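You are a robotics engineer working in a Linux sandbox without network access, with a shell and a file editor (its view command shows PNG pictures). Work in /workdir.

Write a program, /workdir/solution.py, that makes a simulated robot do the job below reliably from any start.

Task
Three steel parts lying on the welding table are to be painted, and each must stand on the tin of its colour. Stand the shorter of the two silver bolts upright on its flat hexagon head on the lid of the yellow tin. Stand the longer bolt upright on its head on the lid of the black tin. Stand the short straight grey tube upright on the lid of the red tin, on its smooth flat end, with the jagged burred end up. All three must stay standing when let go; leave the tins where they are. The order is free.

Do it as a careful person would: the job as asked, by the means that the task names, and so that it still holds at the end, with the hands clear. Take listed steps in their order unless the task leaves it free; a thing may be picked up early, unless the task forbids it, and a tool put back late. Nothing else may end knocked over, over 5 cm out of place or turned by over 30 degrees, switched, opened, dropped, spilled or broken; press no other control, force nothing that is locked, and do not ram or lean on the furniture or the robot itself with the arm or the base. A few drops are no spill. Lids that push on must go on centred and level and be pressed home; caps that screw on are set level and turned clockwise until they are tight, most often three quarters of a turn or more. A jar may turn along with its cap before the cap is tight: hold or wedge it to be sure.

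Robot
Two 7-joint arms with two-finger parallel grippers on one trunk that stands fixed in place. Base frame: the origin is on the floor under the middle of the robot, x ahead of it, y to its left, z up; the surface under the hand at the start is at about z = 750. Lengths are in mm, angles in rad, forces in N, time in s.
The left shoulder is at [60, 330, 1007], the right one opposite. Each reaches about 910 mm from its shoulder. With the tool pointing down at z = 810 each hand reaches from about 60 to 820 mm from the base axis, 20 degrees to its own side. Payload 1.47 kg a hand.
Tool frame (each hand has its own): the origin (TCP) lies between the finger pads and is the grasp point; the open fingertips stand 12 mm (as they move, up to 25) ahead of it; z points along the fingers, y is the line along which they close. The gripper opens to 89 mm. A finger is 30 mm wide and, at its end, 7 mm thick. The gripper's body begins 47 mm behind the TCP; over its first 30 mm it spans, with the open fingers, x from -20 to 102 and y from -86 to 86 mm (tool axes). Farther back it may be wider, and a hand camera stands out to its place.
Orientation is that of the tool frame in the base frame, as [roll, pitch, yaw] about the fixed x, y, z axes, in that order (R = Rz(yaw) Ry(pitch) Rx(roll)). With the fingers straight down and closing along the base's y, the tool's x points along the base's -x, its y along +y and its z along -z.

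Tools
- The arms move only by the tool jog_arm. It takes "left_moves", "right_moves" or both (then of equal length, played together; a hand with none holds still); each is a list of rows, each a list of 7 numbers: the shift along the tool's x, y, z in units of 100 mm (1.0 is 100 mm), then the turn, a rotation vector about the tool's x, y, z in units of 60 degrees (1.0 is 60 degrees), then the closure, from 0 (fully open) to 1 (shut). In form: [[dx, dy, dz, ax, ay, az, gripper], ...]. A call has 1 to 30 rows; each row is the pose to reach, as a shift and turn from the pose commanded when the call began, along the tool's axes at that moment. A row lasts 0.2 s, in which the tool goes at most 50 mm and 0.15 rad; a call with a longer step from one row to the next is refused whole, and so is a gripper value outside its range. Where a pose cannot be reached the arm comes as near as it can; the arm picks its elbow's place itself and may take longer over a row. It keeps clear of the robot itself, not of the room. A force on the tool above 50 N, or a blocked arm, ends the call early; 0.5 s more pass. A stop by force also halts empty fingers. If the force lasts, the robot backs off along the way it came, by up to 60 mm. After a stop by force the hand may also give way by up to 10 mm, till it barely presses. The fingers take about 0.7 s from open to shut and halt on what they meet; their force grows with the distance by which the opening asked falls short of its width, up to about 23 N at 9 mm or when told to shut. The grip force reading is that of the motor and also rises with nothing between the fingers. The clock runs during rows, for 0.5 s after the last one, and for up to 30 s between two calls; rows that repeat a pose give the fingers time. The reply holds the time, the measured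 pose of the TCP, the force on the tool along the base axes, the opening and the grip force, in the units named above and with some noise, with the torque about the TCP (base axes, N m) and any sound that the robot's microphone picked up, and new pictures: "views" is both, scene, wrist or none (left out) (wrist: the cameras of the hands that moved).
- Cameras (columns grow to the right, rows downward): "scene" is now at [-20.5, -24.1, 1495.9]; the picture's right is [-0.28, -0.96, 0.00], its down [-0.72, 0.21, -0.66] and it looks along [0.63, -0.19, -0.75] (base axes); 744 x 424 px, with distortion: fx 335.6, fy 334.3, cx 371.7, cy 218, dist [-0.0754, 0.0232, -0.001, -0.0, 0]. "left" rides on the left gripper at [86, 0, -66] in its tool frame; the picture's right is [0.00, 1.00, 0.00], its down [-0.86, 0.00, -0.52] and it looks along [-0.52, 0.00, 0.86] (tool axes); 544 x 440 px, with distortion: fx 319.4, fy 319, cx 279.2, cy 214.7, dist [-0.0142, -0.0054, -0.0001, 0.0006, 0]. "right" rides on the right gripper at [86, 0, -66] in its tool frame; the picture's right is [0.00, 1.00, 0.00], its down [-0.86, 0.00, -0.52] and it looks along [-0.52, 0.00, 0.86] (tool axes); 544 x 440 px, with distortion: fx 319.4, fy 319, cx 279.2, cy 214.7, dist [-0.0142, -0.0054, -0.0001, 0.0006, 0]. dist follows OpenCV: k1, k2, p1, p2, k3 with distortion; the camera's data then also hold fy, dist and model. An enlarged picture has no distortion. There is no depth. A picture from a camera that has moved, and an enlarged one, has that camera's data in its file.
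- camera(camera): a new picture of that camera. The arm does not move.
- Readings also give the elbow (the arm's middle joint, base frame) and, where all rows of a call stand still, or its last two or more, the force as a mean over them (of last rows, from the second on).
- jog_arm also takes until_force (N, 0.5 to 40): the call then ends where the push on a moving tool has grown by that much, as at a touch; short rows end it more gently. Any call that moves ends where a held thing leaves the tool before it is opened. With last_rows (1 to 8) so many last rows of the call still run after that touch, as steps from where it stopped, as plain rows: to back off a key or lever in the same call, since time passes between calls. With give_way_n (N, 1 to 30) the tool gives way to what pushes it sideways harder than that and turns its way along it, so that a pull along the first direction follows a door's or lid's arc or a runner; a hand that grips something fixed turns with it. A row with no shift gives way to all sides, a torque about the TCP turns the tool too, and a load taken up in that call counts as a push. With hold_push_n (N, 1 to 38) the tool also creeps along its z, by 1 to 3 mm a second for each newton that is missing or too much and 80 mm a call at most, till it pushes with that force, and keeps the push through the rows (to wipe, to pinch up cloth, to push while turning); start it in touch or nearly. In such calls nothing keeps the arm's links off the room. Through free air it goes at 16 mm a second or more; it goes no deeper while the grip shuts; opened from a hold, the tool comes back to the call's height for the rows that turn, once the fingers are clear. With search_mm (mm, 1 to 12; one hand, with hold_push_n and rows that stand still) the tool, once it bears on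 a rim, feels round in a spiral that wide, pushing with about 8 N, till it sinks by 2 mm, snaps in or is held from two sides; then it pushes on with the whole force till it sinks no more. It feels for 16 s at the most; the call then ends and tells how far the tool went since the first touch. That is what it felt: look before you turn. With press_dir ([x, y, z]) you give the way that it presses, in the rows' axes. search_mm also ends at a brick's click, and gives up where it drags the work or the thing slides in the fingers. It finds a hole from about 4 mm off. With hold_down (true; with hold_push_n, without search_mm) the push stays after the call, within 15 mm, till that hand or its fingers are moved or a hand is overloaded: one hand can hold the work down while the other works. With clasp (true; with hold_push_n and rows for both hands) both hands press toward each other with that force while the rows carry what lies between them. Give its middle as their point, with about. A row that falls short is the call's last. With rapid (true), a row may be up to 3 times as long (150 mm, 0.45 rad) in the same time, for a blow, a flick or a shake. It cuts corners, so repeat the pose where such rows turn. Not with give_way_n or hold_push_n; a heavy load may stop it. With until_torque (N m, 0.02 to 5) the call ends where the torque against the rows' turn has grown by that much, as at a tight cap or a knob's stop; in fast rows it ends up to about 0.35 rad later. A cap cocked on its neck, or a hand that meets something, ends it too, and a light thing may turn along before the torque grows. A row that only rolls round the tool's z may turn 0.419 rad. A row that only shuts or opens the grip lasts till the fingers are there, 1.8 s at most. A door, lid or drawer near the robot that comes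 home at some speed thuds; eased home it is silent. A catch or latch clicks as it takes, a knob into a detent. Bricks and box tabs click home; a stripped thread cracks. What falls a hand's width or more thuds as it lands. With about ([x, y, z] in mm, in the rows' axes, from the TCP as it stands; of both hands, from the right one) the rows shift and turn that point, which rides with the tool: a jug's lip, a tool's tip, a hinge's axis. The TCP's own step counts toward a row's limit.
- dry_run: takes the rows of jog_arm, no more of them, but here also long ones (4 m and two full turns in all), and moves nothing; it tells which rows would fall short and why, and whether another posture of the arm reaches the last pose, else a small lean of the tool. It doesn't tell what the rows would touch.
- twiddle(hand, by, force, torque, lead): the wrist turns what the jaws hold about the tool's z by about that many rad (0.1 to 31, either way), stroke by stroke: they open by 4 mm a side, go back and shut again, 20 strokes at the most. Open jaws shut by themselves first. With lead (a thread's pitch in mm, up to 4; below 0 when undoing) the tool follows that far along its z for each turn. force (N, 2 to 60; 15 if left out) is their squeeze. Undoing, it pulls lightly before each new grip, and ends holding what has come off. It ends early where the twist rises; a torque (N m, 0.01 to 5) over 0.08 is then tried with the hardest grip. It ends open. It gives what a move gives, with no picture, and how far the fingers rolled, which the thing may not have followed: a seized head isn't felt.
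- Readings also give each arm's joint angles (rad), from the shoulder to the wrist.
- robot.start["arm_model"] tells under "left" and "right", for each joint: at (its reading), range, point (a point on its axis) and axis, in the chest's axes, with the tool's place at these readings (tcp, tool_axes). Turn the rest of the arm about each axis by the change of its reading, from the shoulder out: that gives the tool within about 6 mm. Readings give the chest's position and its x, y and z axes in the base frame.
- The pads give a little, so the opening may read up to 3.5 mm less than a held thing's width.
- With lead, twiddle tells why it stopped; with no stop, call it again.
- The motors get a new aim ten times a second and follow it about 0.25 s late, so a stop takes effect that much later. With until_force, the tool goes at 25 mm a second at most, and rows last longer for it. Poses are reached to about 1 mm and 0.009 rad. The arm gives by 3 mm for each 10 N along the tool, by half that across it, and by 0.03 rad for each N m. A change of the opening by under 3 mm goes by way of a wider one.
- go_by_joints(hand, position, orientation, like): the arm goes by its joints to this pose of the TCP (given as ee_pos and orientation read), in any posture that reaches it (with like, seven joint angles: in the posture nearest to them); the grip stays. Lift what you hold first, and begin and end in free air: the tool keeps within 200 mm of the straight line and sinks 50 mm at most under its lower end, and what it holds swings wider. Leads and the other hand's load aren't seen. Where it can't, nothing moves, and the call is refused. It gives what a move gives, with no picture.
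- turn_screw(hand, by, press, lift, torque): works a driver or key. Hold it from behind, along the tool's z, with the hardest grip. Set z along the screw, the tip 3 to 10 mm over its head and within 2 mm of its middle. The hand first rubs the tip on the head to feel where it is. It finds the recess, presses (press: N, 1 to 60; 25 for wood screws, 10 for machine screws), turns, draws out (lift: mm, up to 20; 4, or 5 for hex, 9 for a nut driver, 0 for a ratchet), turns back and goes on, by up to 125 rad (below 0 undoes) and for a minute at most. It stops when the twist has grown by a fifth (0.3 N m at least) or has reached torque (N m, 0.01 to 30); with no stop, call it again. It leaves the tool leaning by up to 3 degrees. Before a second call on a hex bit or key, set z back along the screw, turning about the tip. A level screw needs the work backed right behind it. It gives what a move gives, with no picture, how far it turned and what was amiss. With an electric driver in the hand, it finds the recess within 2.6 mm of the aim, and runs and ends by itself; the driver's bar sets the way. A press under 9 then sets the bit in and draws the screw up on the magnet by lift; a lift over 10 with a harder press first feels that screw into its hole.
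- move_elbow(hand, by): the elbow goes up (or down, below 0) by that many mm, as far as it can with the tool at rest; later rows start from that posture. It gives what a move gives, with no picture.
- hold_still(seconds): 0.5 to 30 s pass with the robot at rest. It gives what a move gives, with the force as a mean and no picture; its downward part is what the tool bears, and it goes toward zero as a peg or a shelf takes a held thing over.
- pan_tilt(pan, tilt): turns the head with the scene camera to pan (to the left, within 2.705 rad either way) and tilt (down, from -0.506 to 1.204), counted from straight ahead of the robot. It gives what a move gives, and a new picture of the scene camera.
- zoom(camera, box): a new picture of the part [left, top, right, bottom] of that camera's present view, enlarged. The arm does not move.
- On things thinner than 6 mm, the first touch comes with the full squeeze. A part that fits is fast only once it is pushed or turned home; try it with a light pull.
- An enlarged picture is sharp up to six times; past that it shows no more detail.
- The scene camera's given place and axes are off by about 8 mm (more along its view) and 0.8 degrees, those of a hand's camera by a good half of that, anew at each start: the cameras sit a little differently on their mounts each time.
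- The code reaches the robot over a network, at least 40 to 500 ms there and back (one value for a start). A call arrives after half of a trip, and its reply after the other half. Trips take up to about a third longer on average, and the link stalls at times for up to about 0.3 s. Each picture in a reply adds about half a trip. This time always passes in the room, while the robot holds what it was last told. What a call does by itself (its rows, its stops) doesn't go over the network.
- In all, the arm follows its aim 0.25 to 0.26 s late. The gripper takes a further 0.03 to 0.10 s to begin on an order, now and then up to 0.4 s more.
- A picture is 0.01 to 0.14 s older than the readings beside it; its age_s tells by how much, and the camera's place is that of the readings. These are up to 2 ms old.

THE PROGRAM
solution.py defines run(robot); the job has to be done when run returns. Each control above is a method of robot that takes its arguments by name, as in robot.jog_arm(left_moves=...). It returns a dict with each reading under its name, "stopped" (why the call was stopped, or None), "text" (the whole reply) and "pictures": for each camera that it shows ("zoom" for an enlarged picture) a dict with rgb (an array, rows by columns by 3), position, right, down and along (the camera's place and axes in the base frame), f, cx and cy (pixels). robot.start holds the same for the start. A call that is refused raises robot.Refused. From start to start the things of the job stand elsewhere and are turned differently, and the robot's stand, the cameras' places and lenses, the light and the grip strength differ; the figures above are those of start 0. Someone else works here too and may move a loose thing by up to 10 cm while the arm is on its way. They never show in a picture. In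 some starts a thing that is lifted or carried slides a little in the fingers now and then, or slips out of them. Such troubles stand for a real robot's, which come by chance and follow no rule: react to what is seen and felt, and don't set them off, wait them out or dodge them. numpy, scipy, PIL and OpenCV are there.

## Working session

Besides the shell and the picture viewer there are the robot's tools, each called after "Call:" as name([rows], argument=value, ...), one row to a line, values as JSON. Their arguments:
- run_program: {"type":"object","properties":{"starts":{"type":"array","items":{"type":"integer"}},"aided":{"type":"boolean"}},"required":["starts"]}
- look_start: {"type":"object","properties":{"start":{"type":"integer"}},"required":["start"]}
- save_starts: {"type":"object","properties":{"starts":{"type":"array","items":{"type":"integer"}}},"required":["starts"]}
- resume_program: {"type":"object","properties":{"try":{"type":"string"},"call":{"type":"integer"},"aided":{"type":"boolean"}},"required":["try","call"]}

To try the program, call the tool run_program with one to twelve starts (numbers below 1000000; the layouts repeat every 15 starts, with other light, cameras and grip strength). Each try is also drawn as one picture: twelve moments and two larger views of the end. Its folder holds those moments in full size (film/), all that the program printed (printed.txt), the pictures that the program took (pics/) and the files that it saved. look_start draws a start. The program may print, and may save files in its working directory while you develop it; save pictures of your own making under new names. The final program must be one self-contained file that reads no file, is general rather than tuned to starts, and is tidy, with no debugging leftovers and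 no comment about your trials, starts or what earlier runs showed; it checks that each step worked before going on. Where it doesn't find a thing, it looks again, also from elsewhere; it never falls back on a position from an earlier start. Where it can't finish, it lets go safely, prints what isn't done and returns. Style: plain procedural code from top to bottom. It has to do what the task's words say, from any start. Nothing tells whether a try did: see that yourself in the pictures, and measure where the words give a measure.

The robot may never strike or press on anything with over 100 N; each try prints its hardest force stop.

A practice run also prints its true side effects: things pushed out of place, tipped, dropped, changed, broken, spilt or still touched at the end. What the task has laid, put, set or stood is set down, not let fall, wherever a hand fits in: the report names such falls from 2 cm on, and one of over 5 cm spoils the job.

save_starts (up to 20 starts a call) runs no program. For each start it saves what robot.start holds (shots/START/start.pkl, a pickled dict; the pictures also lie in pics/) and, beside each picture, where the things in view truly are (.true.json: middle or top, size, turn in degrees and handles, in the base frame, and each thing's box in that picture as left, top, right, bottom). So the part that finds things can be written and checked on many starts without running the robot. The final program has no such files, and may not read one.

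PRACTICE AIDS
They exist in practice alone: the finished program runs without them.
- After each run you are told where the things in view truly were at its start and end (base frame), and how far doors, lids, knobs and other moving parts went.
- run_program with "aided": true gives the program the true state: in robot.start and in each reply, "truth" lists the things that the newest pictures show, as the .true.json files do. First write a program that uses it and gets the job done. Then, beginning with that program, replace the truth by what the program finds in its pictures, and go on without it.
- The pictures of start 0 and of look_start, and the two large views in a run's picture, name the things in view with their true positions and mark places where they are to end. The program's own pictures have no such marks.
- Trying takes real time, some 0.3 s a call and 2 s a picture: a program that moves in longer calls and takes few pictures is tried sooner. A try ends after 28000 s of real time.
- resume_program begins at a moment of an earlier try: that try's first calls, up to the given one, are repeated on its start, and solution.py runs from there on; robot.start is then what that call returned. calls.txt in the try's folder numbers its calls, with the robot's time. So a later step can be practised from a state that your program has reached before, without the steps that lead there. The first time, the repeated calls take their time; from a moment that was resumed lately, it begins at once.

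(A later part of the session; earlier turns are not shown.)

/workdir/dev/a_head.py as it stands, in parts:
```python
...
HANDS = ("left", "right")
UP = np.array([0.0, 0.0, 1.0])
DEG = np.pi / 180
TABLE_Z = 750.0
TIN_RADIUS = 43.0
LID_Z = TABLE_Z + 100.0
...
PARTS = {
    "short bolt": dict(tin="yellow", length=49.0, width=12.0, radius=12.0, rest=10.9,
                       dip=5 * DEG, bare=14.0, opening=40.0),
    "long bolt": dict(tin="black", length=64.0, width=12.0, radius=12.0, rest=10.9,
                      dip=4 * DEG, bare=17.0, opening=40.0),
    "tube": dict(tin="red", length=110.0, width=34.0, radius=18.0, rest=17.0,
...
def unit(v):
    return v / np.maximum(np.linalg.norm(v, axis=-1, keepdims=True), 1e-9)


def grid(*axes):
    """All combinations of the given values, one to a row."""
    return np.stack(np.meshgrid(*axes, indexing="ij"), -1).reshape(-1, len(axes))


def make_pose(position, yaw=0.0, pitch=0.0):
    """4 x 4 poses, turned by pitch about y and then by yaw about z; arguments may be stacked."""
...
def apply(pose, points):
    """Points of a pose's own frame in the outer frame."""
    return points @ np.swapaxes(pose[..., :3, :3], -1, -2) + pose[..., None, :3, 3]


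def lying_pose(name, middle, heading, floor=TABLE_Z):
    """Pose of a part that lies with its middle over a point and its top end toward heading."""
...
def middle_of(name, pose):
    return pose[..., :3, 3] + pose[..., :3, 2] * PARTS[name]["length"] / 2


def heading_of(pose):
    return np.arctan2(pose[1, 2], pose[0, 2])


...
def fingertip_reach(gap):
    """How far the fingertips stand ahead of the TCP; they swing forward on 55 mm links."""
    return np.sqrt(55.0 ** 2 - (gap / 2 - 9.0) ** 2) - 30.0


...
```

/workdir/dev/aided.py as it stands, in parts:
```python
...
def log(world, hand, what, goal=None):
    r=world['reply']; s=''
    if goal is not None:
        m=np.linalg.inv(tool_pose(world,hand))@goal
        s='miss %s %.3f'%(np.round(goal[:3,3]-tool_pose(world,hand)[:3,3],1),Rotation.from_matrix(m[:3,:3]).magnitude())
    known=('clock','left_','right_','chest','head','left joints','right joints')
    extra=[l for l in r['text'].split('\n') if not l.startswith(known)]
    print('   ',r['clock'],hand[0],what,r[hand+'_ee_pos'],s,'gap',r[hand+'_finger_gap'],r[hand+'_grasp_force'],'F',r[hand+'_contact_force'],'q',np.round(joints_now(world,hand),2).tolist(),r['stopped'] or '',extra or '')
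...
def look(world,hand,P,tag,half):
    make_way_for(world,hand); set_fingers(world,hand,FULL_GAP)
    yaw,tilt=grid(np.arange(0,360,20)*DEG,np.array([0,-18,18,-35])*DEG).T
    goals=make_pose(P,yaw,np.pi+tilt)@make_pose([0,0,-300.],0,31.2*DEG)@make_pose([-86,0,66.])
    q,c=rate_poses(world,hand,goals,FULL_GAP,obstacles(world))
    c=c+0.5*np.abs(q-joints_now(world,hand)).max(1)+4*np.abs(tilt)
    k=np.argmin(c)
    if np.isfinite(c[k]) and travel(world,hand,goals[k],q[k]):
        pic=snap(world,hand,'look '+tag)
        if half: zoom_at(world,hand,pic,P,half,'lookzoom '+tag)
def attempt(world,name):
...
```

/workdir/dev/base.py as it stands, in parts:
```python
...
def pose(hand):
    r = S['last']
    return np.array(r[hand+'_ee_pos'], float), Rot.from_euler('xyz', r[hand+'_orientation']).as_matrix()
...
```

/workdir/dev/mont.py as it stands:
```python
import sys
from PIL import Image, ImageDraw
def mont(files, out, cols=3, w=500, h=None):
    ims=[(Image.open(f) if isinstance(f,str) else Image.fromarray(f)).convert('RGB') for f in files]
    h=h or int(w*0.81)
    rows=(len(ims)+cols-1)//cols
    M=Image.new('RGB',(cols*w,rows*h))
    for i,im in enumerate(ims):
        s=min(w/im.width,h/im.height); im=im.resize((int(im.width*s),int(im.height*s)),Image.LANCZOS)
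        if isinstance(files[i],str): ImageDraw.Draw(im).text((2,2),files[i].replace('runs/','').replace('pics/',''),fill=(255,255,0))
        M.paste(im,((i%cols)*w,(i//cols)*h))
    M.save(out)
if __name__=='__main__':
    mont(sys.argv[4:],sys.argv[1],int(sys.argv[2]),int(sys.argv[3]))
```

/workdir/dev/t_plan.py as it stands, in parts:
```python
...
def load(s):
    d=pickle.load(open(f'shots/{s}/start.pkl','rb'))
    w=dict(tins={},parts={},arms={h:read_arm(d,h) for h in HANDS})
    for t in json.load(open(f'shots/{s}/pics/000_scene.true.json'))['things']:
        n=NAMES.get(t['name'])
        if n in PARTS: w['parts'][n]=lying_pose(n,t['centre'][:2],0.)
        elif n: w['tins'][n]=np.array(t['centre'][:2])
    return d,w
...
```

```bash
cd /workdir; cat > dev/show.py <<'EOF'
import sys,pickle,re
sys.path.insert(0,'dev')
from mont import mont
R=pickle.load(open(sys.argv[1]+'/rec.pkl','rb'))
sel=[r for r in R if re.search(sys.argv[2],r['tag'])]
print([r['tag'] for r in sel])
mont([r['pic']['rgb'] for r in sel],'pics/m.png',int(sys.argv[3]),int(sys.argv[4]))
EOF
python3 dev/show.py runs/004_start3 'hover|lifted|over|down|after' 5 270
```

```text
['hover long bolt', 'lifted long bolt', 'over long bolt', 'down long bolt', 'after long bolt', 'hover long bolt', 'lifted long bolt', 'over long bolt', 'down long bolt', 'after long bolt', 'hover short bolt', 'lifted short bolt', 'over short bolt', 'down short bolt', 'after short bolt', 'hover short bolt', 'lifted short bolt', 'over short bolt', 'down short bolt', 'after short bolt', 'hover tube', 'lifted tube', 'over tube', 'hover tube', 'lifted tube', 'over tube', 'down tube', 'after tube']
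```

View /workdir/pics/m.png

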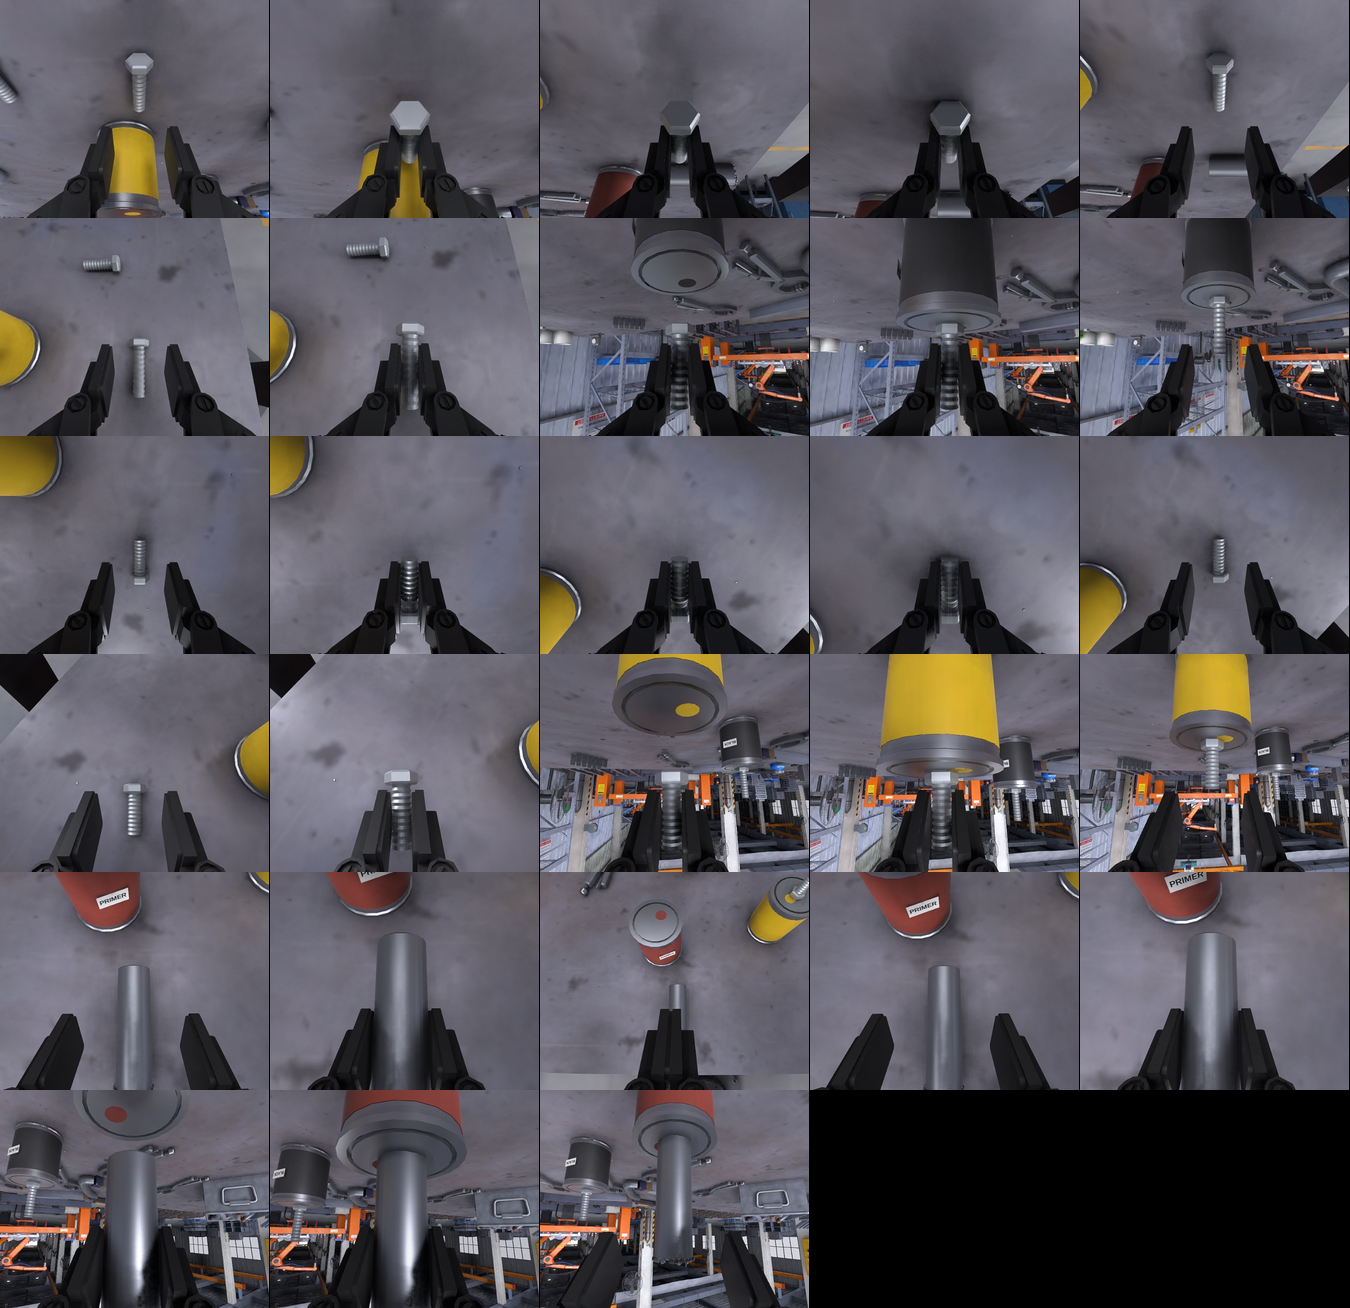

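```bash
cd /workdir; cat > dev/t_fing.py <<'EOF'
import sys,pickle
sys.path.insert(0,'dev')
from a_head import *
from mont import mont
def project(pic,P):
    d=(P-pic['position'])@np.array([pic['right'],pic['down'],pic['along']]).T
    uv,_=cv2.projectPoints(d.reshape(-1,3),np.zeros(3),np.zeros(3),np.array([[pic['f'],0,pic['cx']],[0,pic.get('fy',pic['f']),pic['cy']],[0,0,1]]),pic.get('dist',np.zeros(5)))
    return uv[:,0]
ims=[]
for s,h in [(0,'left'),(1,'right'),(2,'left'),(5,'right')]:
    d=pickle.load(open(f'shots/{s}/start.pkl','rb')); pic=d['pictures'][h]
    T=np.eye(4);T[:3,:3]=Rotation.from_euler('xyz',d[h+'_orientation']).as_matrix();T[:3,3]=d[h+'_ee_pos']
    print(np.round(apply(np.linalg.inv(T),pic['position'][None]),1),np.round(T[:3,:3].T@pic['along'],4),pic['cx'],pic['cy'],pic['dist'])
    im=(255*(pic['rgb']/255.)**0.6).astype(np.uint8)
    im=cv2.resize(im,None,fx=3,fy=3,interpolation=cv2.INTER_CUBIC)
    for sg in (1,-1):
        P=np.array([[-15,44.5,-15],[-15,44.5,12],[15,44.5,12],[15,51.5,12],[15,51.5,-15]])*[1,sg,1]
        uv=project(pic,apply(T,P))
        cv2.polylines(im,[np.round((uv+.5)*3-.5).astype(np.int32)],False,(0,255,0),1)
    ims.append(im[800:])
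mont(ims,'pics/m.png',1,1100,352)
EOF
python3 dev/t_fing.py
```

```text
[[ 86.3  -0.1 -65.5]] [-0.5175 -0.0011  0.8557] 279.2 214.7 [-0.0142 -0.0054 -0.0001  0.0006  0.    ]
[[ 86.4  -0.4 -66. ]] [-0.5171 -0.      0.8559] 279.2 214.7 [-0.0142 -0.0054 -0.0001  0.0006  0.    ]
[[ 86.5  -0.2 -65.9]] [-0.5177  0.0021  0.8556] 279.2 214.7 [-0.0142 -0.0054 -0.0001  0.0006  0.    ]
[[ 86.4   0.  -66.1]] [-0.5169 -0.0011  0.856 ] 279.2 214.7 [-0.0142 -0.0054 -0.0001  0.0006  0.    ]
```

View /workdir/pics/m.png

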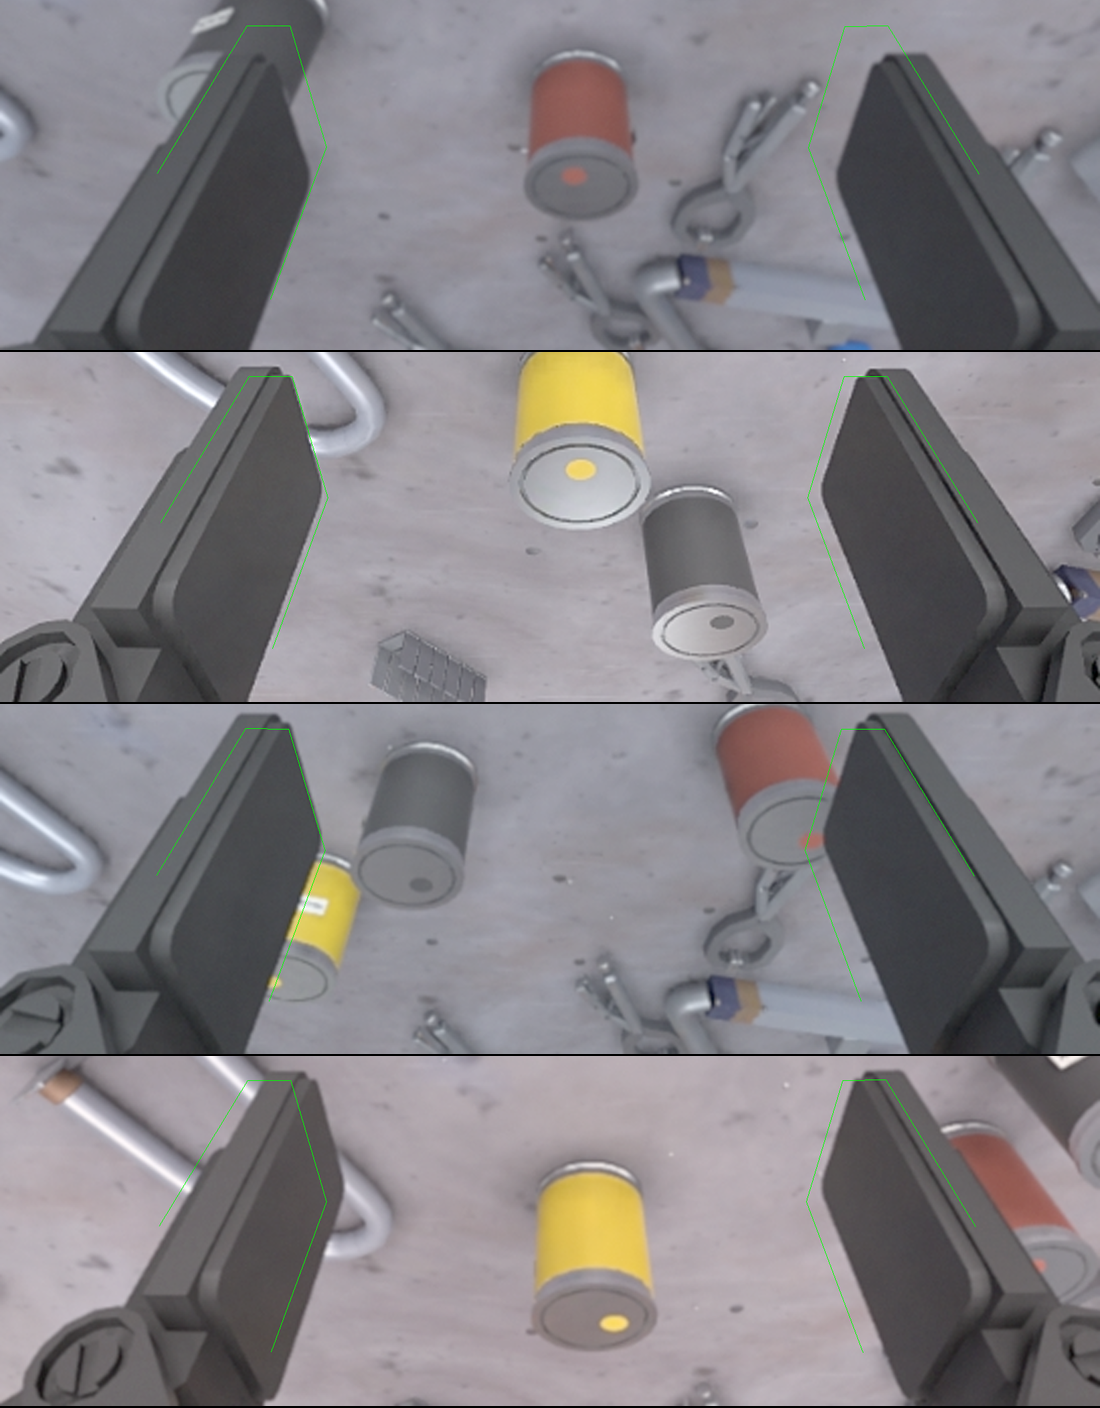

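```bash
cd /workdir; cat > dev/c_vision.py <<'EOF'


# ---------------------------------------------------------------- pictures

def make_view(picture, offset=(0.0, 0.0, 0.0)):
    """A picture without distortion, with its projection; offset corrects the camera's place."""
    lens = np.array([[picture["f"], 0, picture["cx"]],
                     [0, picture.get("fy", picture["f"]), picture["cy"]], [0, 0, 1.0]])
    rgb = np.ascontiguousarray(picture["rgb"])
    if picture.get("dist") is not None:
        maps = cv2.initUndistortRectifyMap(lens, np.array(picture["dist"], float), None, lens,
                                           rgb.shape[1::-1], cv2.CV_32FC1)
        rgb = cv2.remap(rgb, *maps, cv2.INTER_CUBIC, borderMode=cv2.BORDER_REPLICATE)
    axes = np.array([picture["right"], picture["down"], picture["along"]])
    return dict(rgb=rgb, f=picture["f"], eye=picture["position"] + np.array(offset), axes=axes,
                matrix=lens @ axes, open=np.ones(rgb.shape[:2], np.uint8))


def project(view, points):
    seen = (points - view["eye"]) @ view["matrix"].T
    return seen[..., :2] / np.maximum(seen[..., 2:], 1.0)


def pixels_per_mm(view, point):
    return view["f"] / max((point - view["eye"]) @ view["axes"][2], 50.0)


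def pixel_indices(view, spots):
    """Row and column of each spot, and whether it lies in the picture and is not covered."""
    height, width = view["open"].shape
    columns, rows = np.rint(spots[..., 0]).astype(int), np.rint(spots[..., 1]).astype(int)
    inside = (columns > 1) & (columns < width - 2) & (rows > 1) & (rows < height - 2)
    rows, columns = rows * inside, columns * inside
    return rows, columns, inside & (view["open"][rows, columns] > 0)


def covered(view, solids):
    """The view with all that lies behind the given convex solids masked out."""
    mask = view["open"].copy()
    for corners in solids:
        corners = corners[(corners - view["eye"]) @ view["axes"][2] > 10]
        if len(corners) > 2:
            cv2.fillConvexPoly(mask, cv2.convexHull(np.rint(project(view, corners)).astype(np.int32)), 0)
    return dict(view, open=mask)


def circle(radius, height, degrees):
    """Points and tangents of a circle round the z axis, six numbers to a row."""
    c, s = np.cos(np.multiply(degrees, DEG)), np.sin(np.multiply(degrees, DEG))
    return np.c_[radius * c, radius * s, height + 0 * c, -s, c, 0 * c]


def finger_solids(tool, gap):
    tip, y = fingertip_reach(gap), gap / 2
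    blocks = [grid([-16, 16], [y - 0.5, y + 9], [tip + 1, tip - 45]),
              grid([-16, 16], [y, y + 13], [tip - 17, tip - 45]),
              grid([-16, 20], [y, y + 26], [tip - 40, tip - 70])]
    return [apply(tool, block * [1, side, 1]) for block in blocks for side in (1, -1)]


def tin_solids(places):
    rim = circle(TIN_RADIUS + 1, 0, np.arange(0, 360, 15))[:, :3]
    return [np.vstack([rim + [*place, TABLE_Z], rim + [*place, LID_Z]]) for place in places]


def log_grey(view, sigma):
    grey = np.log(view["rgb"].astype(np.float32).mean(2) + 20)
    return cv2.GaussianBlur(grey, (0, 0), sigma)


def edge_maps(view, point, blur, slack):
    """Edge strength from 0 to 1 for each of eight directions; blur and slack in mm at the point."""
    scale = pixels_per_mm(view, point)
    sigma = max(0.7, blur * scale)
    grey = log_grey(view, sigma)
    across, down = cv2.Sobel(grey, -1, 1, 0) / 8, cv2.Sobel(grey, -1, 0, 1) / 8
    size, direction = np.hypot(across, down), np.arctan2(across, -down)
    faint = max(2.5 * np.percentile(size, 30), 0.012 / np.hypot(sigma, 1.0))
    strength = np.maximum(size - faint, 0) / (size + faint)
    reach = 2 * int(slack * scale + 0.5) + 1
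    disc = cv2.getStructuringElement(cv2.MORPH_ELLIPSE, (reach, reach))
    return np.stack([cv2.dilate(strength * np.maximum(np.cos(2 * direction - k * np.pi / 4), 0), disc)
                     for k in range(8)])


def edge_support(view, maps, points, tangents):
    """How strong an edge the picture has at each point along its tangent, and whether it is in view."""
    spots = project(view, points)
    way = project(view, points + tangents) - spots
    bins = np.rint(np.arctan2(way[..., 1], way[..., 0]) * 8 / np.pi).astype(int) % 8
    rows, columns, visible = pixel_indices(view, spots)
    return maps[bins, rows, columns] * visible, visible


def climb(score, start, steps, rounds):
    """The best value near start on ever finer grids, and its score; score takes rows of values."""
    best, steps = np.array(start, float), np.array(steps, float)
    pattern = grid(*[[0, -1, 1, -2, 2]] * len(steps))
    for _ in range(rounds):
        trials = best + pattern * steps
        scores = score(trials)
        best, steps = trials[np.argmax(scores)], steps * 0.6
    return best, scores.max()


def camera_offset(picture, tool, gap):
    """Where a hand camera really sits, as a shift in the tool frame, from the outline of the fingers."""
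    tip, y = fingertip_reach(gap), gap / 2
    corners = np.array([[-FX, y + FY, tip - 24], [-FX, y + FY, tip + FZ], [FX, y + FY, tip + FZ],
                        [FX2, y + FT, tip + FZ], [FX2, y + FT, tip - 18]])
    edges = np.vstack([np.c_[np.linspace(a, b, 14)[2:-2], np.tile(unit(b - a), (10, 1))]
                       for a, b in zip(corners, corners[1:])])
    edges = np.vstack([edges, edges * [1, -1, 1, 1, -1, 1]])
    view, offset = make_view(picture), np.zeros(3)
    for slack, step in ((1.5, 3.0), (0.0, 1.0)):
        maps = edge_maps(view, tool[:3, 3], 0.5 + slack / 2, slack)

        def score(offsets):
            points = apply(tool, edges[:, :3] - offsets[:, None])
            return edge_support(view, maps, points, edges[:, 3:] @ tool[:3, :3].T)[0].mean(1)

        offset, match = climb(score, offset, [step] * 3, 4)
    return offset, match
FX,FY,FZ,FX2,FT=15,0,0,15,7  # DEV
EOF
cat > dev/t_cal.py <<'EOF'
import sys,pickle,glob
exec(open('dev/a_head.py').read()+open('dev/c_vision.py').read())
np.set_printoptions(precision=2,suppress=True,linewidth=200)
D=[]
for s in range(20):
    d=pickle.load(open(f'shots/{s}/start.pkl','rb'))
    for h in HANDS:
        T=np.eye(4);T[:3,:3]=Rotation.from_euler('xyz',d[h+'_orientation']).as_matrix();T[:3,3]=d[h+'_ee_pos']
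        D.append((d['pictures'][h],T,d[h+'_finger_gap']))
for p in [(15,0,0,15,7),(15,0.5,0,15,7),(15.5,0.5,0,15.5,7),(16,0.5,0,16,7),(15.5,0.5,0,15.5,8),(15,1,0,16,7),(15,1,0,15,7)]:
    FX,FY,FZ,FX2,FT=p
    R=[camera_offset(*d) for d in D]
    O=np.array([r[0] for r in R]); M=np.array([r[1] for r in R])
    print(p,O.mean(0),O.std(0),np.abs(O).max(0),M.mean().round(3),M.min().round(3))
EOF
python3 dev/t_cal.py;  python3 - <<'EOF'
import sys,pickle,re
sys.path.insert(0,'/workdir/dev')
from mont import mont
import os; os.chdir('/workdir')
ims=[]
for d in ['004_start9','004_start12']:
    R=pickle.load(open(f'runs/{d}/rec.pkl','rb'))
    ims+=[r['pic']['rgb'] for r in R if r['tag'] in('first wide','last mid')]
mont(ims,'pics/m.png',2,744,424)
EOF
```

```text
(15, 0, 0, 15, 7) [-0.55 -0.49  1.48] [3.11 2.92 3.52] [8.55 7.22 9.3 ] 0.837 0.423
(15, 0.5, 0, 15, 7) [-0.15 -0.46  0.94] [3.01 2.9  3.47] [7.54 7.15 8.58] 0.831 0.447
(15.5, 0.5, 0, 15.5, 7) [ 0.23 -0.47  0.97] [3.   2.89 3.55] [8.12 7.01 9.02] 0.833 0.45
(16, 0.5, 0, 16, 7) [ 0.43 -0.42  1.11] [2.76 2.9  3.66] [ 7.5   7.15 10.57] 0.822 0.4
(15.5, 0.5, 0, 15.5, 8) [ 0.88 -0.53  0.39] [2.89 3.01 3.46] [8.04 7.37 8.1 ] 0.827 0.387
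(15, 1, 0, 16, 7) [ 0.94 -0.48  0.18] [3.17 2.95 3.46] [10.69  7.15  8.02] 0.817 0.465
(15, 1, 0, 15, 7) [ 0.21 -0.47  0.32] [3.01 2.93 3.51] [7.52 7.18 7.96] 0.8 0.465
```

View /workdir/pics/m.png

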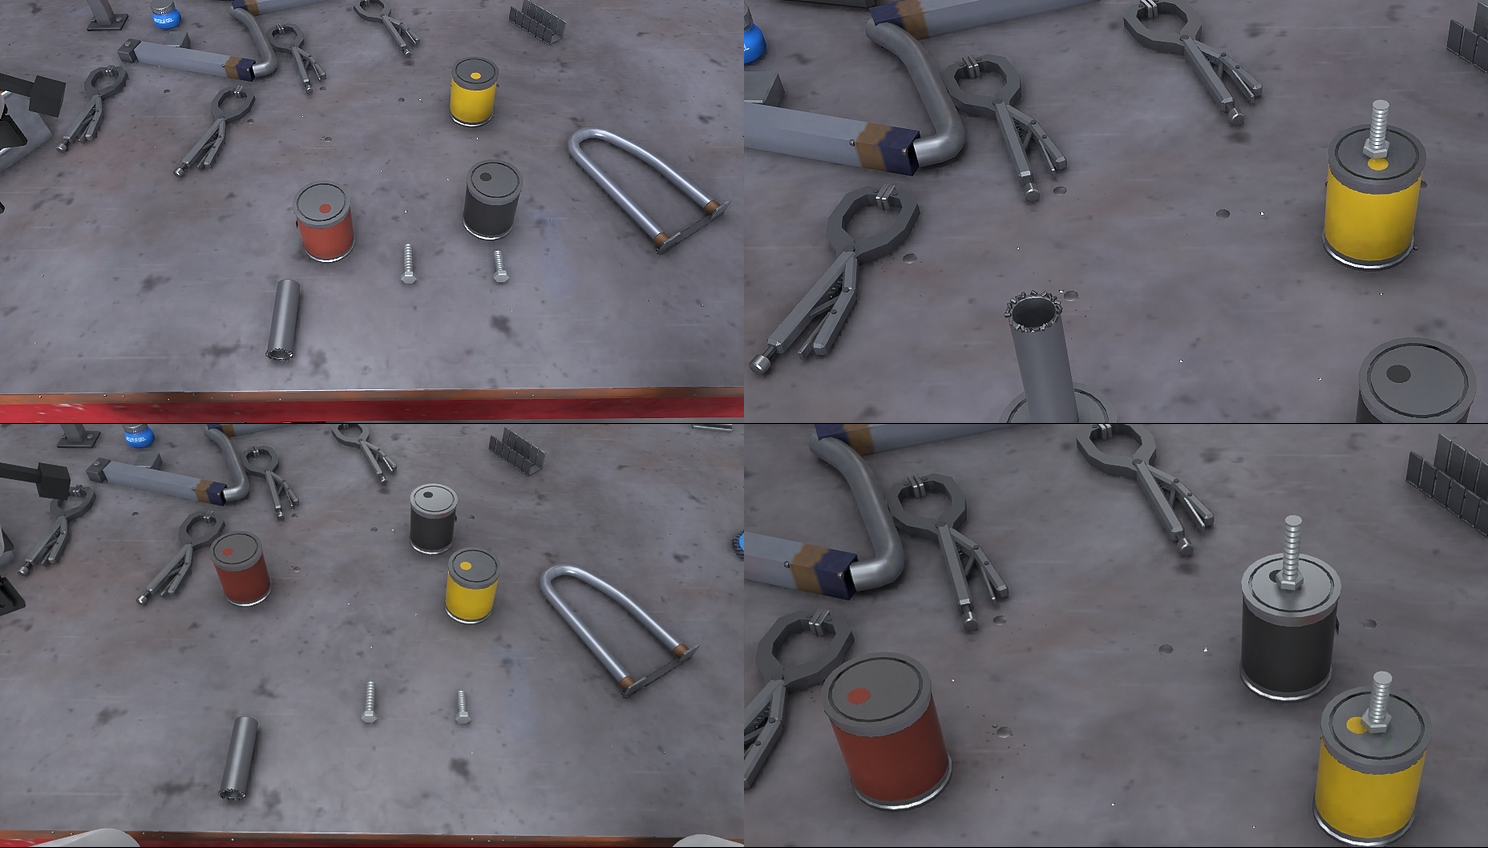

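```bash
cd /workdir; python3 - <<'EOF'
s=open('dev/c_vision.py').read()
i=s.index('def camera_offset')
s=s[:i]+'''def camera_offset(picture, tool, gap):
    """Where a hand camera really sits, as a shift in the tool frame, from the outline of the fingers."""
    tip, y = fingertip_reach(gap), gap / 2
    corners = np.array([[-15.5, y + 0.5, tip - 24], [-15.5, y + 0.5, tip], [15.5, y + 0.5, tip],
                        [15.5, y + 7.5, tip], [15.5, y + 7.5, tip - 18]])
    edges = np.vstack([np.c_[np.linspace(a, b, 14)[2:-2], np.tile(unit(b - a), (10, 1))]
                       for a, b in zip(corners, corners[1:])])
    edges = np.vstack([edges, edges * [1, -1, 1, 1, -1, 1]])
    view = make_view(picture)
    maps = edge_maps(view, tool[:3, 3], 0.5, 0.0, firm=8.0)

    def score(offsets):
        points = apply(tool, edges[:, :3] - offsets[:, None])
        return edge_support(view, maps, points, edges[:, 3:] @ tool[:3, :3].T)[0].mean(1)

    trials = grid(*[np.arange(-10.5, 11, 1.0)] * 3)
    return climb(score, trials[np.argmax(score(trials))], [0.6] * 3, 3)


# ---------------------------------------------------------------- outlines

def lines(sides, start, end, count, toward=0.0):
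    """Points and tangents of lines along the z axis, at the given places along y."""
    places = grid([toward], sides, np.linspace(start, end, count))
    return np.c_[places, np.tile(UP, (len(places), 1))]


def outline(kind):
    """What a round thing shows to an eye on its +x side.

    Each feature has a weight, below zero where no edge should be, and pieces. A piece shows
    always (0), or only to an eye above it (1) or below it (-1) along the axis.
    """
    near = np.linspace(-60, 60, 5)
    far = near + 180
    if kind == "tin":
        round_about = np.arange(0, 360, 15)
        features = [(2, [(circle(34.8, 100, round_about), 0), (circle(36.6, 100, round_about + 7), 0)]),
                    (1, [(circle(43, 100, round_about), 0)]),
                    (1, [(lines([-41.5, 41.5], 8, 80, 6), 0), (circle(43, 2, near), 0), (circle(43, 90, near), 0)])]
    elif kind == "tube":
        burr = circle(17.5, 107.5, np.linspace(-75, 75, 7))
        slants = [np.c_[burr[:, :3], burr[:, 3:] * slant + UP] for slant in (-0.7, 0, 0.7)]
        features = [(2, [(lines([-16.7, 16.7], 3, 100, 10), 0)]),
                    (1.5, [(circle(17, 0, near), 0), (circle(17, 0, far), -1)]),
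                    (2, [(points, 0) for points in slants]),
                    (-2, [(circle(17, z, [-40, 0, 40]), 0) for z in range(8, 100, 10)]),
                    (-1, [(circle(17, -7, near), 1), (circle(17, -7, far), -1), (lines([-16, 16], -14, -8, 2), 0),
                          (circle(18, 118, near), -1), (circle(18, 118, far), 1)])]
    else:
        end = PARTS[kind]["length"]
        features = [(1, [(lines([-6.6, 6.6], 14, end - 1, 8), 0)]),
                    (1, [(circle(6.6, z, [-25, 25]), 0) for z in np.linspace(15, end - 2, 12)]),
                    (1, [(lines([-11.8, 11.8], 2, 8, 3), 0)]),
                    (1, [(circle(11.2, 0, near), 0), (circle(11.2, 0, far), -1), (circle(11.2, 9, near), 0)]),
                    (1, [(circle(6.6, end, near), 0), (circle(6.6, end, far), 1)]),
                    (-1, [(lines([-14, 14], 20, end, 5), 0)]
                     + [(np.c_[lines([-13, 13], 22, end, 4)[:, :3], [[0, 1, 0]] * 8], 0)]),
                    (-1, [(circle(6, end + beyond, side[1:4]), way)
                          for beyond in (5, 8, 11) for side, way in ((near, -1), (far, 1))]),
                    (-0.5, [(circle(11, -6, near), 1), (circle(11, -6, far), -1)])]
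    rows = np.vstack([np.c_[points, np.tile([shown, k], (len(points), 1))]
                      for k, (_, pieces) in enumerate(features) for points, shown in pieces])
    return dict(points=rows[:, :3], tangents=rows[:, 3:6], shown=rows[:, 6],
                member=np.eye(len(features))[rows[:, 7].astype(int)],
                weights=np.array([weight for weight, _ in features]))


OUTLINES = {kind: outline(kind) for kind in ("tin", *PARTS)}


def match(view, maps, kind, poses, detail=False):
    """For stacked poses: how well the picture shows the thing's outline there, at most 1."""
    model = OUTLINES[kind]
    axis, sight = poses[:, :3, 2], view["eye"] - poses[:, :3, 3]
    height = (sight * axis).sum(1, keepdims=True)
    facing = poses.copy()
    facing[:, :3, 0] = unit(sight - height * axis)
    facing[:, :3, 1] = np.cross(axis, facing[:, :3, 0])
    tangents = model["tangents"] @ facing[:, :3, :3].transpose(0, 2, 1)
    support, visible = edge_support(view, maps, apply(facing, model["points"]), tangents)
    shown = model["shown"] * (height - model["points"][:, 2]) >= 0
    counted = np.maximum((shown & visible) @ model["member"], 0.6 * (shown @ model["member"]))
    means = (support * shown) @ model["member"] / np.maximum(counted, 1)
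    if detail: return means  # DEV
    return means @ model["weights"] / model["weights"].clip(0).sum()


def resting_poses(kind, upright, floor, values):
    """Poses for rows of x, y and, for a thing that lies, its heading."""
    if upright:
        return make_pose(np.c_[values[:, :2], np.full(len(values), floor)])
    return lying_pose(kind, values[:, :2], values[:, 2], floor)


def spot_things(view, kind, upright, floor, centre, reach, count):
    """The best few fits (score, pose) of a thing that rests within reach (x, y) of a point."""
    step = 4.0
    places = centre + grid(*[np.arange(-r, r + 1, step) for r in reach])
    level = floor + (100 if kind == "tin" else 8)
    focus = np.r_[centre, level]
    rough, fine = edge_maps(view, focus, 0.7, 2.5), edge_maps(view, focus, 0.5, 0.0)
    rows, columns, visible = pixel_indices(view, project(view, np.c_[places, np.full(len(places), level)]))
    if len(places) > 1500:
        size = 1 + int(pixels_per_mm(view, focus) * {"tin": 90, "tube": 45}.get(kind, 12))
        busy = cv2.blur(rough.max(0), (size, size))[rows, columns] * visible
        places = places[busy > (0.35 if "bolt" in kind else 0.15)]
    trials = places
    if not upright:
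        headings = np.arange(0, 360, 7.5 if kind == "tube" else 10) * DEG
        trials = np.c_[np.repeat(places, len(headings), 0), np.tile(headings, len(places))]

    def score(maps):
        return lambda values: match(view, maps, kind, resting_poses(kind, upright, floor, values))

    scores = np.concatenate([score(rough)(chunk) for chunk in np.array_split(trials, 1 + len(trials) // 1000)])
    both, fits = 0.25 * rough + 0.75 * fine, []
    while len(fits) < count and len(trials):
        first = trials[np.argmax(scores)]
        values, quality = climb(score(both), first, [1.5, 1.5, 3 * DEG][:len(first)], 5)
        fits.append((quality, resting_poses(kind, upright, floor, values[None])[0]))
        other = (np.linalg.norm(trials[:, :2] - first[:2], axis=1) > 14) | (np.cos(trials - first)[:, 2:] < 0).any(1)
        trials, scores = trials[other], scores[other]
    return sorted(fits, key=lambda fit: -fit[0])
'''
s=s.replace("def edge_maps(view, point, blur, slack):","def edge_maps(view, point, blur, slack, firm=1.0):").replace("/ (size + faint)","/ (size + firm * faint)")
open('dev/c_vision.py','w').write(s)
EOF
cat > dev/common.py <<'EOF'
import sys,pickle,glob,re,time,os
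sys.path.insert(0,'dev')
from mont import mont
exec(open('dev/a_head.py').read()+open('dev/c_vision.py').read())
np.set_printoptions(precision=2,suppress=True,linewidth=200)
def recs(pattern,tag):
    for d in sorted(glob.glob('runs/'+pattern)):
        if not os.path.exists(d+'/rec.pkl'): continue
        R=pickle.load(open(d+'/rec.pkl','rb'))
        off={r['cam']:camera_offset(r['pic'],r['tool'],r['gap'])[0] for r in R if r['tag']=='start' and r['cam']!='scene'}
        for i,r in enumerate(R):
            if re.search(tag,r['tag']):
                v=make_view(r['pic'],r['tool'][:3,:3]@off[r['cam']] if r['cam']!='scene' else (0,0,0))
                if r['cam']!='scene': v=covered(v,finger_solids(r['tool'],r['gap']))
                r['id']=d[5:]+':%d'%i
                yield r,v
def draw(im,v,kind,pose,col=(0,255,0)):
    m=OUTLINES[kind]; axis=pose[:3,2]; sight=v['eye']-pose[:3,3]; h=sight@axis
    f=pose.copy(); f[:3,0]=unit(sight-h*axis); f[:3,1]=np.cross(axis,f[:3,0])
    for p,w,s in zip(project(v,apply(f,m['points'])),m['member']@m['weights'],m['shown']*(h-m['points'][:,2])>=0):
        if s and abs(p).max()<1e4: cv2.circle(im,(int(round(p[0])),int(round(p[1]))),1,col if w>0 else (255,0,0),-1)
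EOF
cat > dev/t_fit.py <<'EOF'
exec(open('dev/common.py').read())
ims=[]
for r,v in recs('00[34]*','lookzoom'):
    n=r['tag'][9:]; t=r['truth'][n]; c=np.array(t['centre'])
    t0=time.time(); F=spot_things(v,n,False,750.,c[:2]+[7,-9],(32,32),3); dt=time.time()-t0
    o={'short bolt':'long bolt','long bolt':'short bolt'}.get(n)
    so=spot_things(v,o,False,750.,c[:2],(32,32),2)[0][0] if o else 0
    p=F[0][1]; fine=edge_maps(v,c,0.5,0)
    print(r['id'],n[:5],'%.2f %.2f other %.2f'%(F[0][0],F[1][0],so),(middle_of(n,p)-c)[:2].round(1),'%.0f'%((heading_of(p)/DEG-t['yaw'])%180-90),match(v,fine,n,p[None],True)[0])
    im=v['rgb'].copy(); draw(im,v,n,p); ims.append(im[70:370,122:422])
print(dt)
mont(ims[::3],'pics/m.png',5,300,300)
EOF
python3 dev/t_fit.py
```

```text
003_start0:7 short 0.44 0.43 other 0.31 [-0.9 -1.1] 7 [0.44 0.22 0.37 0.44 0.49 0.02 0.02 0.02]
003_start0:14 short 0.50 0.40 other 0.35 [0.6 0.3] -3 [0.45 0.38 0.35 0.55 0.64 0.04 0.02 0.1 ]
003_start0:21 tube 0.53 0.50 other 0.00 [-0.1  0.7] 0 [0.57 0.69 0.2  0.   0.01]
003_start0:28 long  0.41 0.38 other 0.39 [-0.7  1.3] -8 [0.33 0.19 0.35 0.45 0.5  0.03 0.   0.  ]
003_start0:35 long  0.48 0.41 other 0.41 [0.  0.8] 0 [0.46 0.31 0.24 0.58 0.59 0.03 0.04 0.02]
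003_start0:40 long  0.47 0.41 other 0.40 [0.4 1.6] 1 [0.49 0.29 0.34 0.34 0.59 0.03 0.02 0.02]
004_start12:7 long  0.44 0.38 other 0.42 [-0.2 -0.1] 7 [0.37 0.18 0.35 0.35 0.7  0.01 0.04 0.01]
004_start12:12 long  0.46 0.40 other 0.38 [-1.   1.5] -0 [0.28 0.19 0.49 0.31 0.79 0.   0.13 0.  ]
004_start12:18 long  0.48 0.43 other 0.38 [-0.8 -1.3] -0 [0.44 0.24 0.35 0.42 0.67 0.01 0.01 0.  ]
004_start12:25 long  0.51 0.41 other 0.42 [0.5 0.4] -4 [0.54 0.17 0.24 0.52 0.77 0.04 0.01 0.  ]
004_start12:32 tube 0.56 0.54 other 0.00 [0.7 1.3] -1 [0.61 0.73 0.21 0.   0.  ]
004_start12:34 tube 0.55 0.48 other 0.00 [ 2.  -0.2] 0 [0.61 0.75 0.17 0.   0.  ]
004_start12:36 tube 0.56 0.53 other 0.00 [ 1.5 -0.5] -0 [0.6  0.79 0.21 0.   0.01]
004_start12:38 tube 0.56 0.53 other 0.00 [ 1.4 -0.7] -1 [0.59 0.78 0.21 0.   0.01]
004_start12:40 tube 0.55 0.51 other 0.00 [ 1.1 -0.6] -1 [0.52 0.77 0.25 0.   0.  ]
004_start12:42 short 0.43 0.40 other 0.28 [ 1.3 -1.2] 9 [0.32 0.22 0.29 0.43 0.65 0.01 0.03 0.01]
004_start12:47 short 0.43 0.41 other 0.30 [ 1.7 -2.4] 0 [0.36 0.24 0.16 0.59 0.51 0.   0.03 0.01]
004_start12:53 short 0.51 0.44 other 0.34 [-2.   1.6] 7 [0.47 0.35 0.29 0.49 0.77 0.09 0.01 0.  ]
004_start12:59 short 0.47 0.40 other 0.34 [-0.5  1.8] 12 [0.51 0.25 0.2  0.52 0.69 0.06 0.07 0.02]
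004_start3:7 long  0.47 0.43 other 0.40 [0.6 1.7] 2 [0.4  0.21 0.26 0.52 0.66 0.02 0.01 0.  ]
004_start3:14 long  0.47 0.36 other 0.36 [-1.   1.5] -3 [0.5  0.05 0.22 0.6  0.72 0.04 0.   0.02]
004_start3:21 short 0.49 0.44 other 0.31 [-0.4  2.6] 2 [0.43 0.2  0.2  0.67 0.66 0.03 0.   0.  ]
004_start3:28 short 0.46 0.39 other 0.42 [-6.8  8.9] -2 [0.32 0.47 0.32 0.7  0.48 0.05 0.11 0.06]
004_start3:35 tube 0.46 0.41 other 0.00 [ 0.4 11.6] 0 [0.41 0.62 0.35 0.   0.13]
004_start3:41 tube 0.47 0.47 other 0.00 [4.1 8.5] 2 [0.43 0.56 0.34 0.   0.04]
004_start4:7 short 0.44 0.41 other 0.28 [ 0.8 -2.3] -1 [0.32 0.29 0.22 0.59 0.57 0.02 0.04 0.04]
004_start4:14 short 0.50 0.41 other 0.37 [-1.3 -2.5] 7 [0.44 0.35 0.43 0.4  0.69 0.03 0.02 0.07]
004_start4:21 long  0.42 0.38 other 0.34 [-0.8  1.1] -8 [0.31 0.15 0.37 0.43 0.59 0.03 0.   0.  ]
004_start4:28 long  0.42 0.37 other 0.36 [-0.3 -0.4] 2 [0.48 0.07 0.27 0.52 0.62 0.07 0.02 0.1 ]
004_start4:35 tube 0.55 0.53 other 0.00 [0.7 0.3] 0 [0.56 0.6  0.33 0.   0.  ]
004_start9:7 short 0.46 0.43 other 0.31 [ 1. -4.] 2 [0.41 0.35 0.14 0.6  0.6  0.02 0.04 0.01]
004_start9:13 short 0.47 0.46 other 0.47 [ 0.8 -2.2] -4 [0.35 0.32 0.2  0.55 0.84 0.06 0.04 0.  ]
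004_start9:19 short 0.48 0.42 other 0.33 [-0.8 -4.4] -1 [0.35 0.32 0.37 0.47 0.66 0.05 0.03 0.  ]
004_start9:26 long  0.44 0.41 other 0.43 [ 1.3 -0.6] -3 [0.41 0.21 0.16 0.52 0.62 0.04 0.05 0.  ]
004_start9:31 long  0.45 0.41 other 0.42 [ 1.3 -0.2] -3 [0.38 0.26 0.13 0.6  0.61 0.04 0.06 0.  ]
004_start9:36 long  0.44 0.41 other 0.36 [1.2 1.2] 1 [0.42 0.21 0.34 0.38 0.74 0.05 0.1  0.02]
004_start9:43 long  0.47 0.37 other 0.35 [ 1.  -0.4] 0 [0.52 0.13 0.41 0.46 0.69 0.05 0.   0.03]
004_start9:48 long  0.50 0.39 other 0.39 [-2.   0.2] 1 [0.58 0.17 0.51 0.43 0.72 0.07 0.07 0.02]
004_start9:54 tube 0.55 0.55 other 0.00 [ 0.2 -0.9] 1 [0.53 0.58 0.4  0.   0.01]
0.2664356231689453
```

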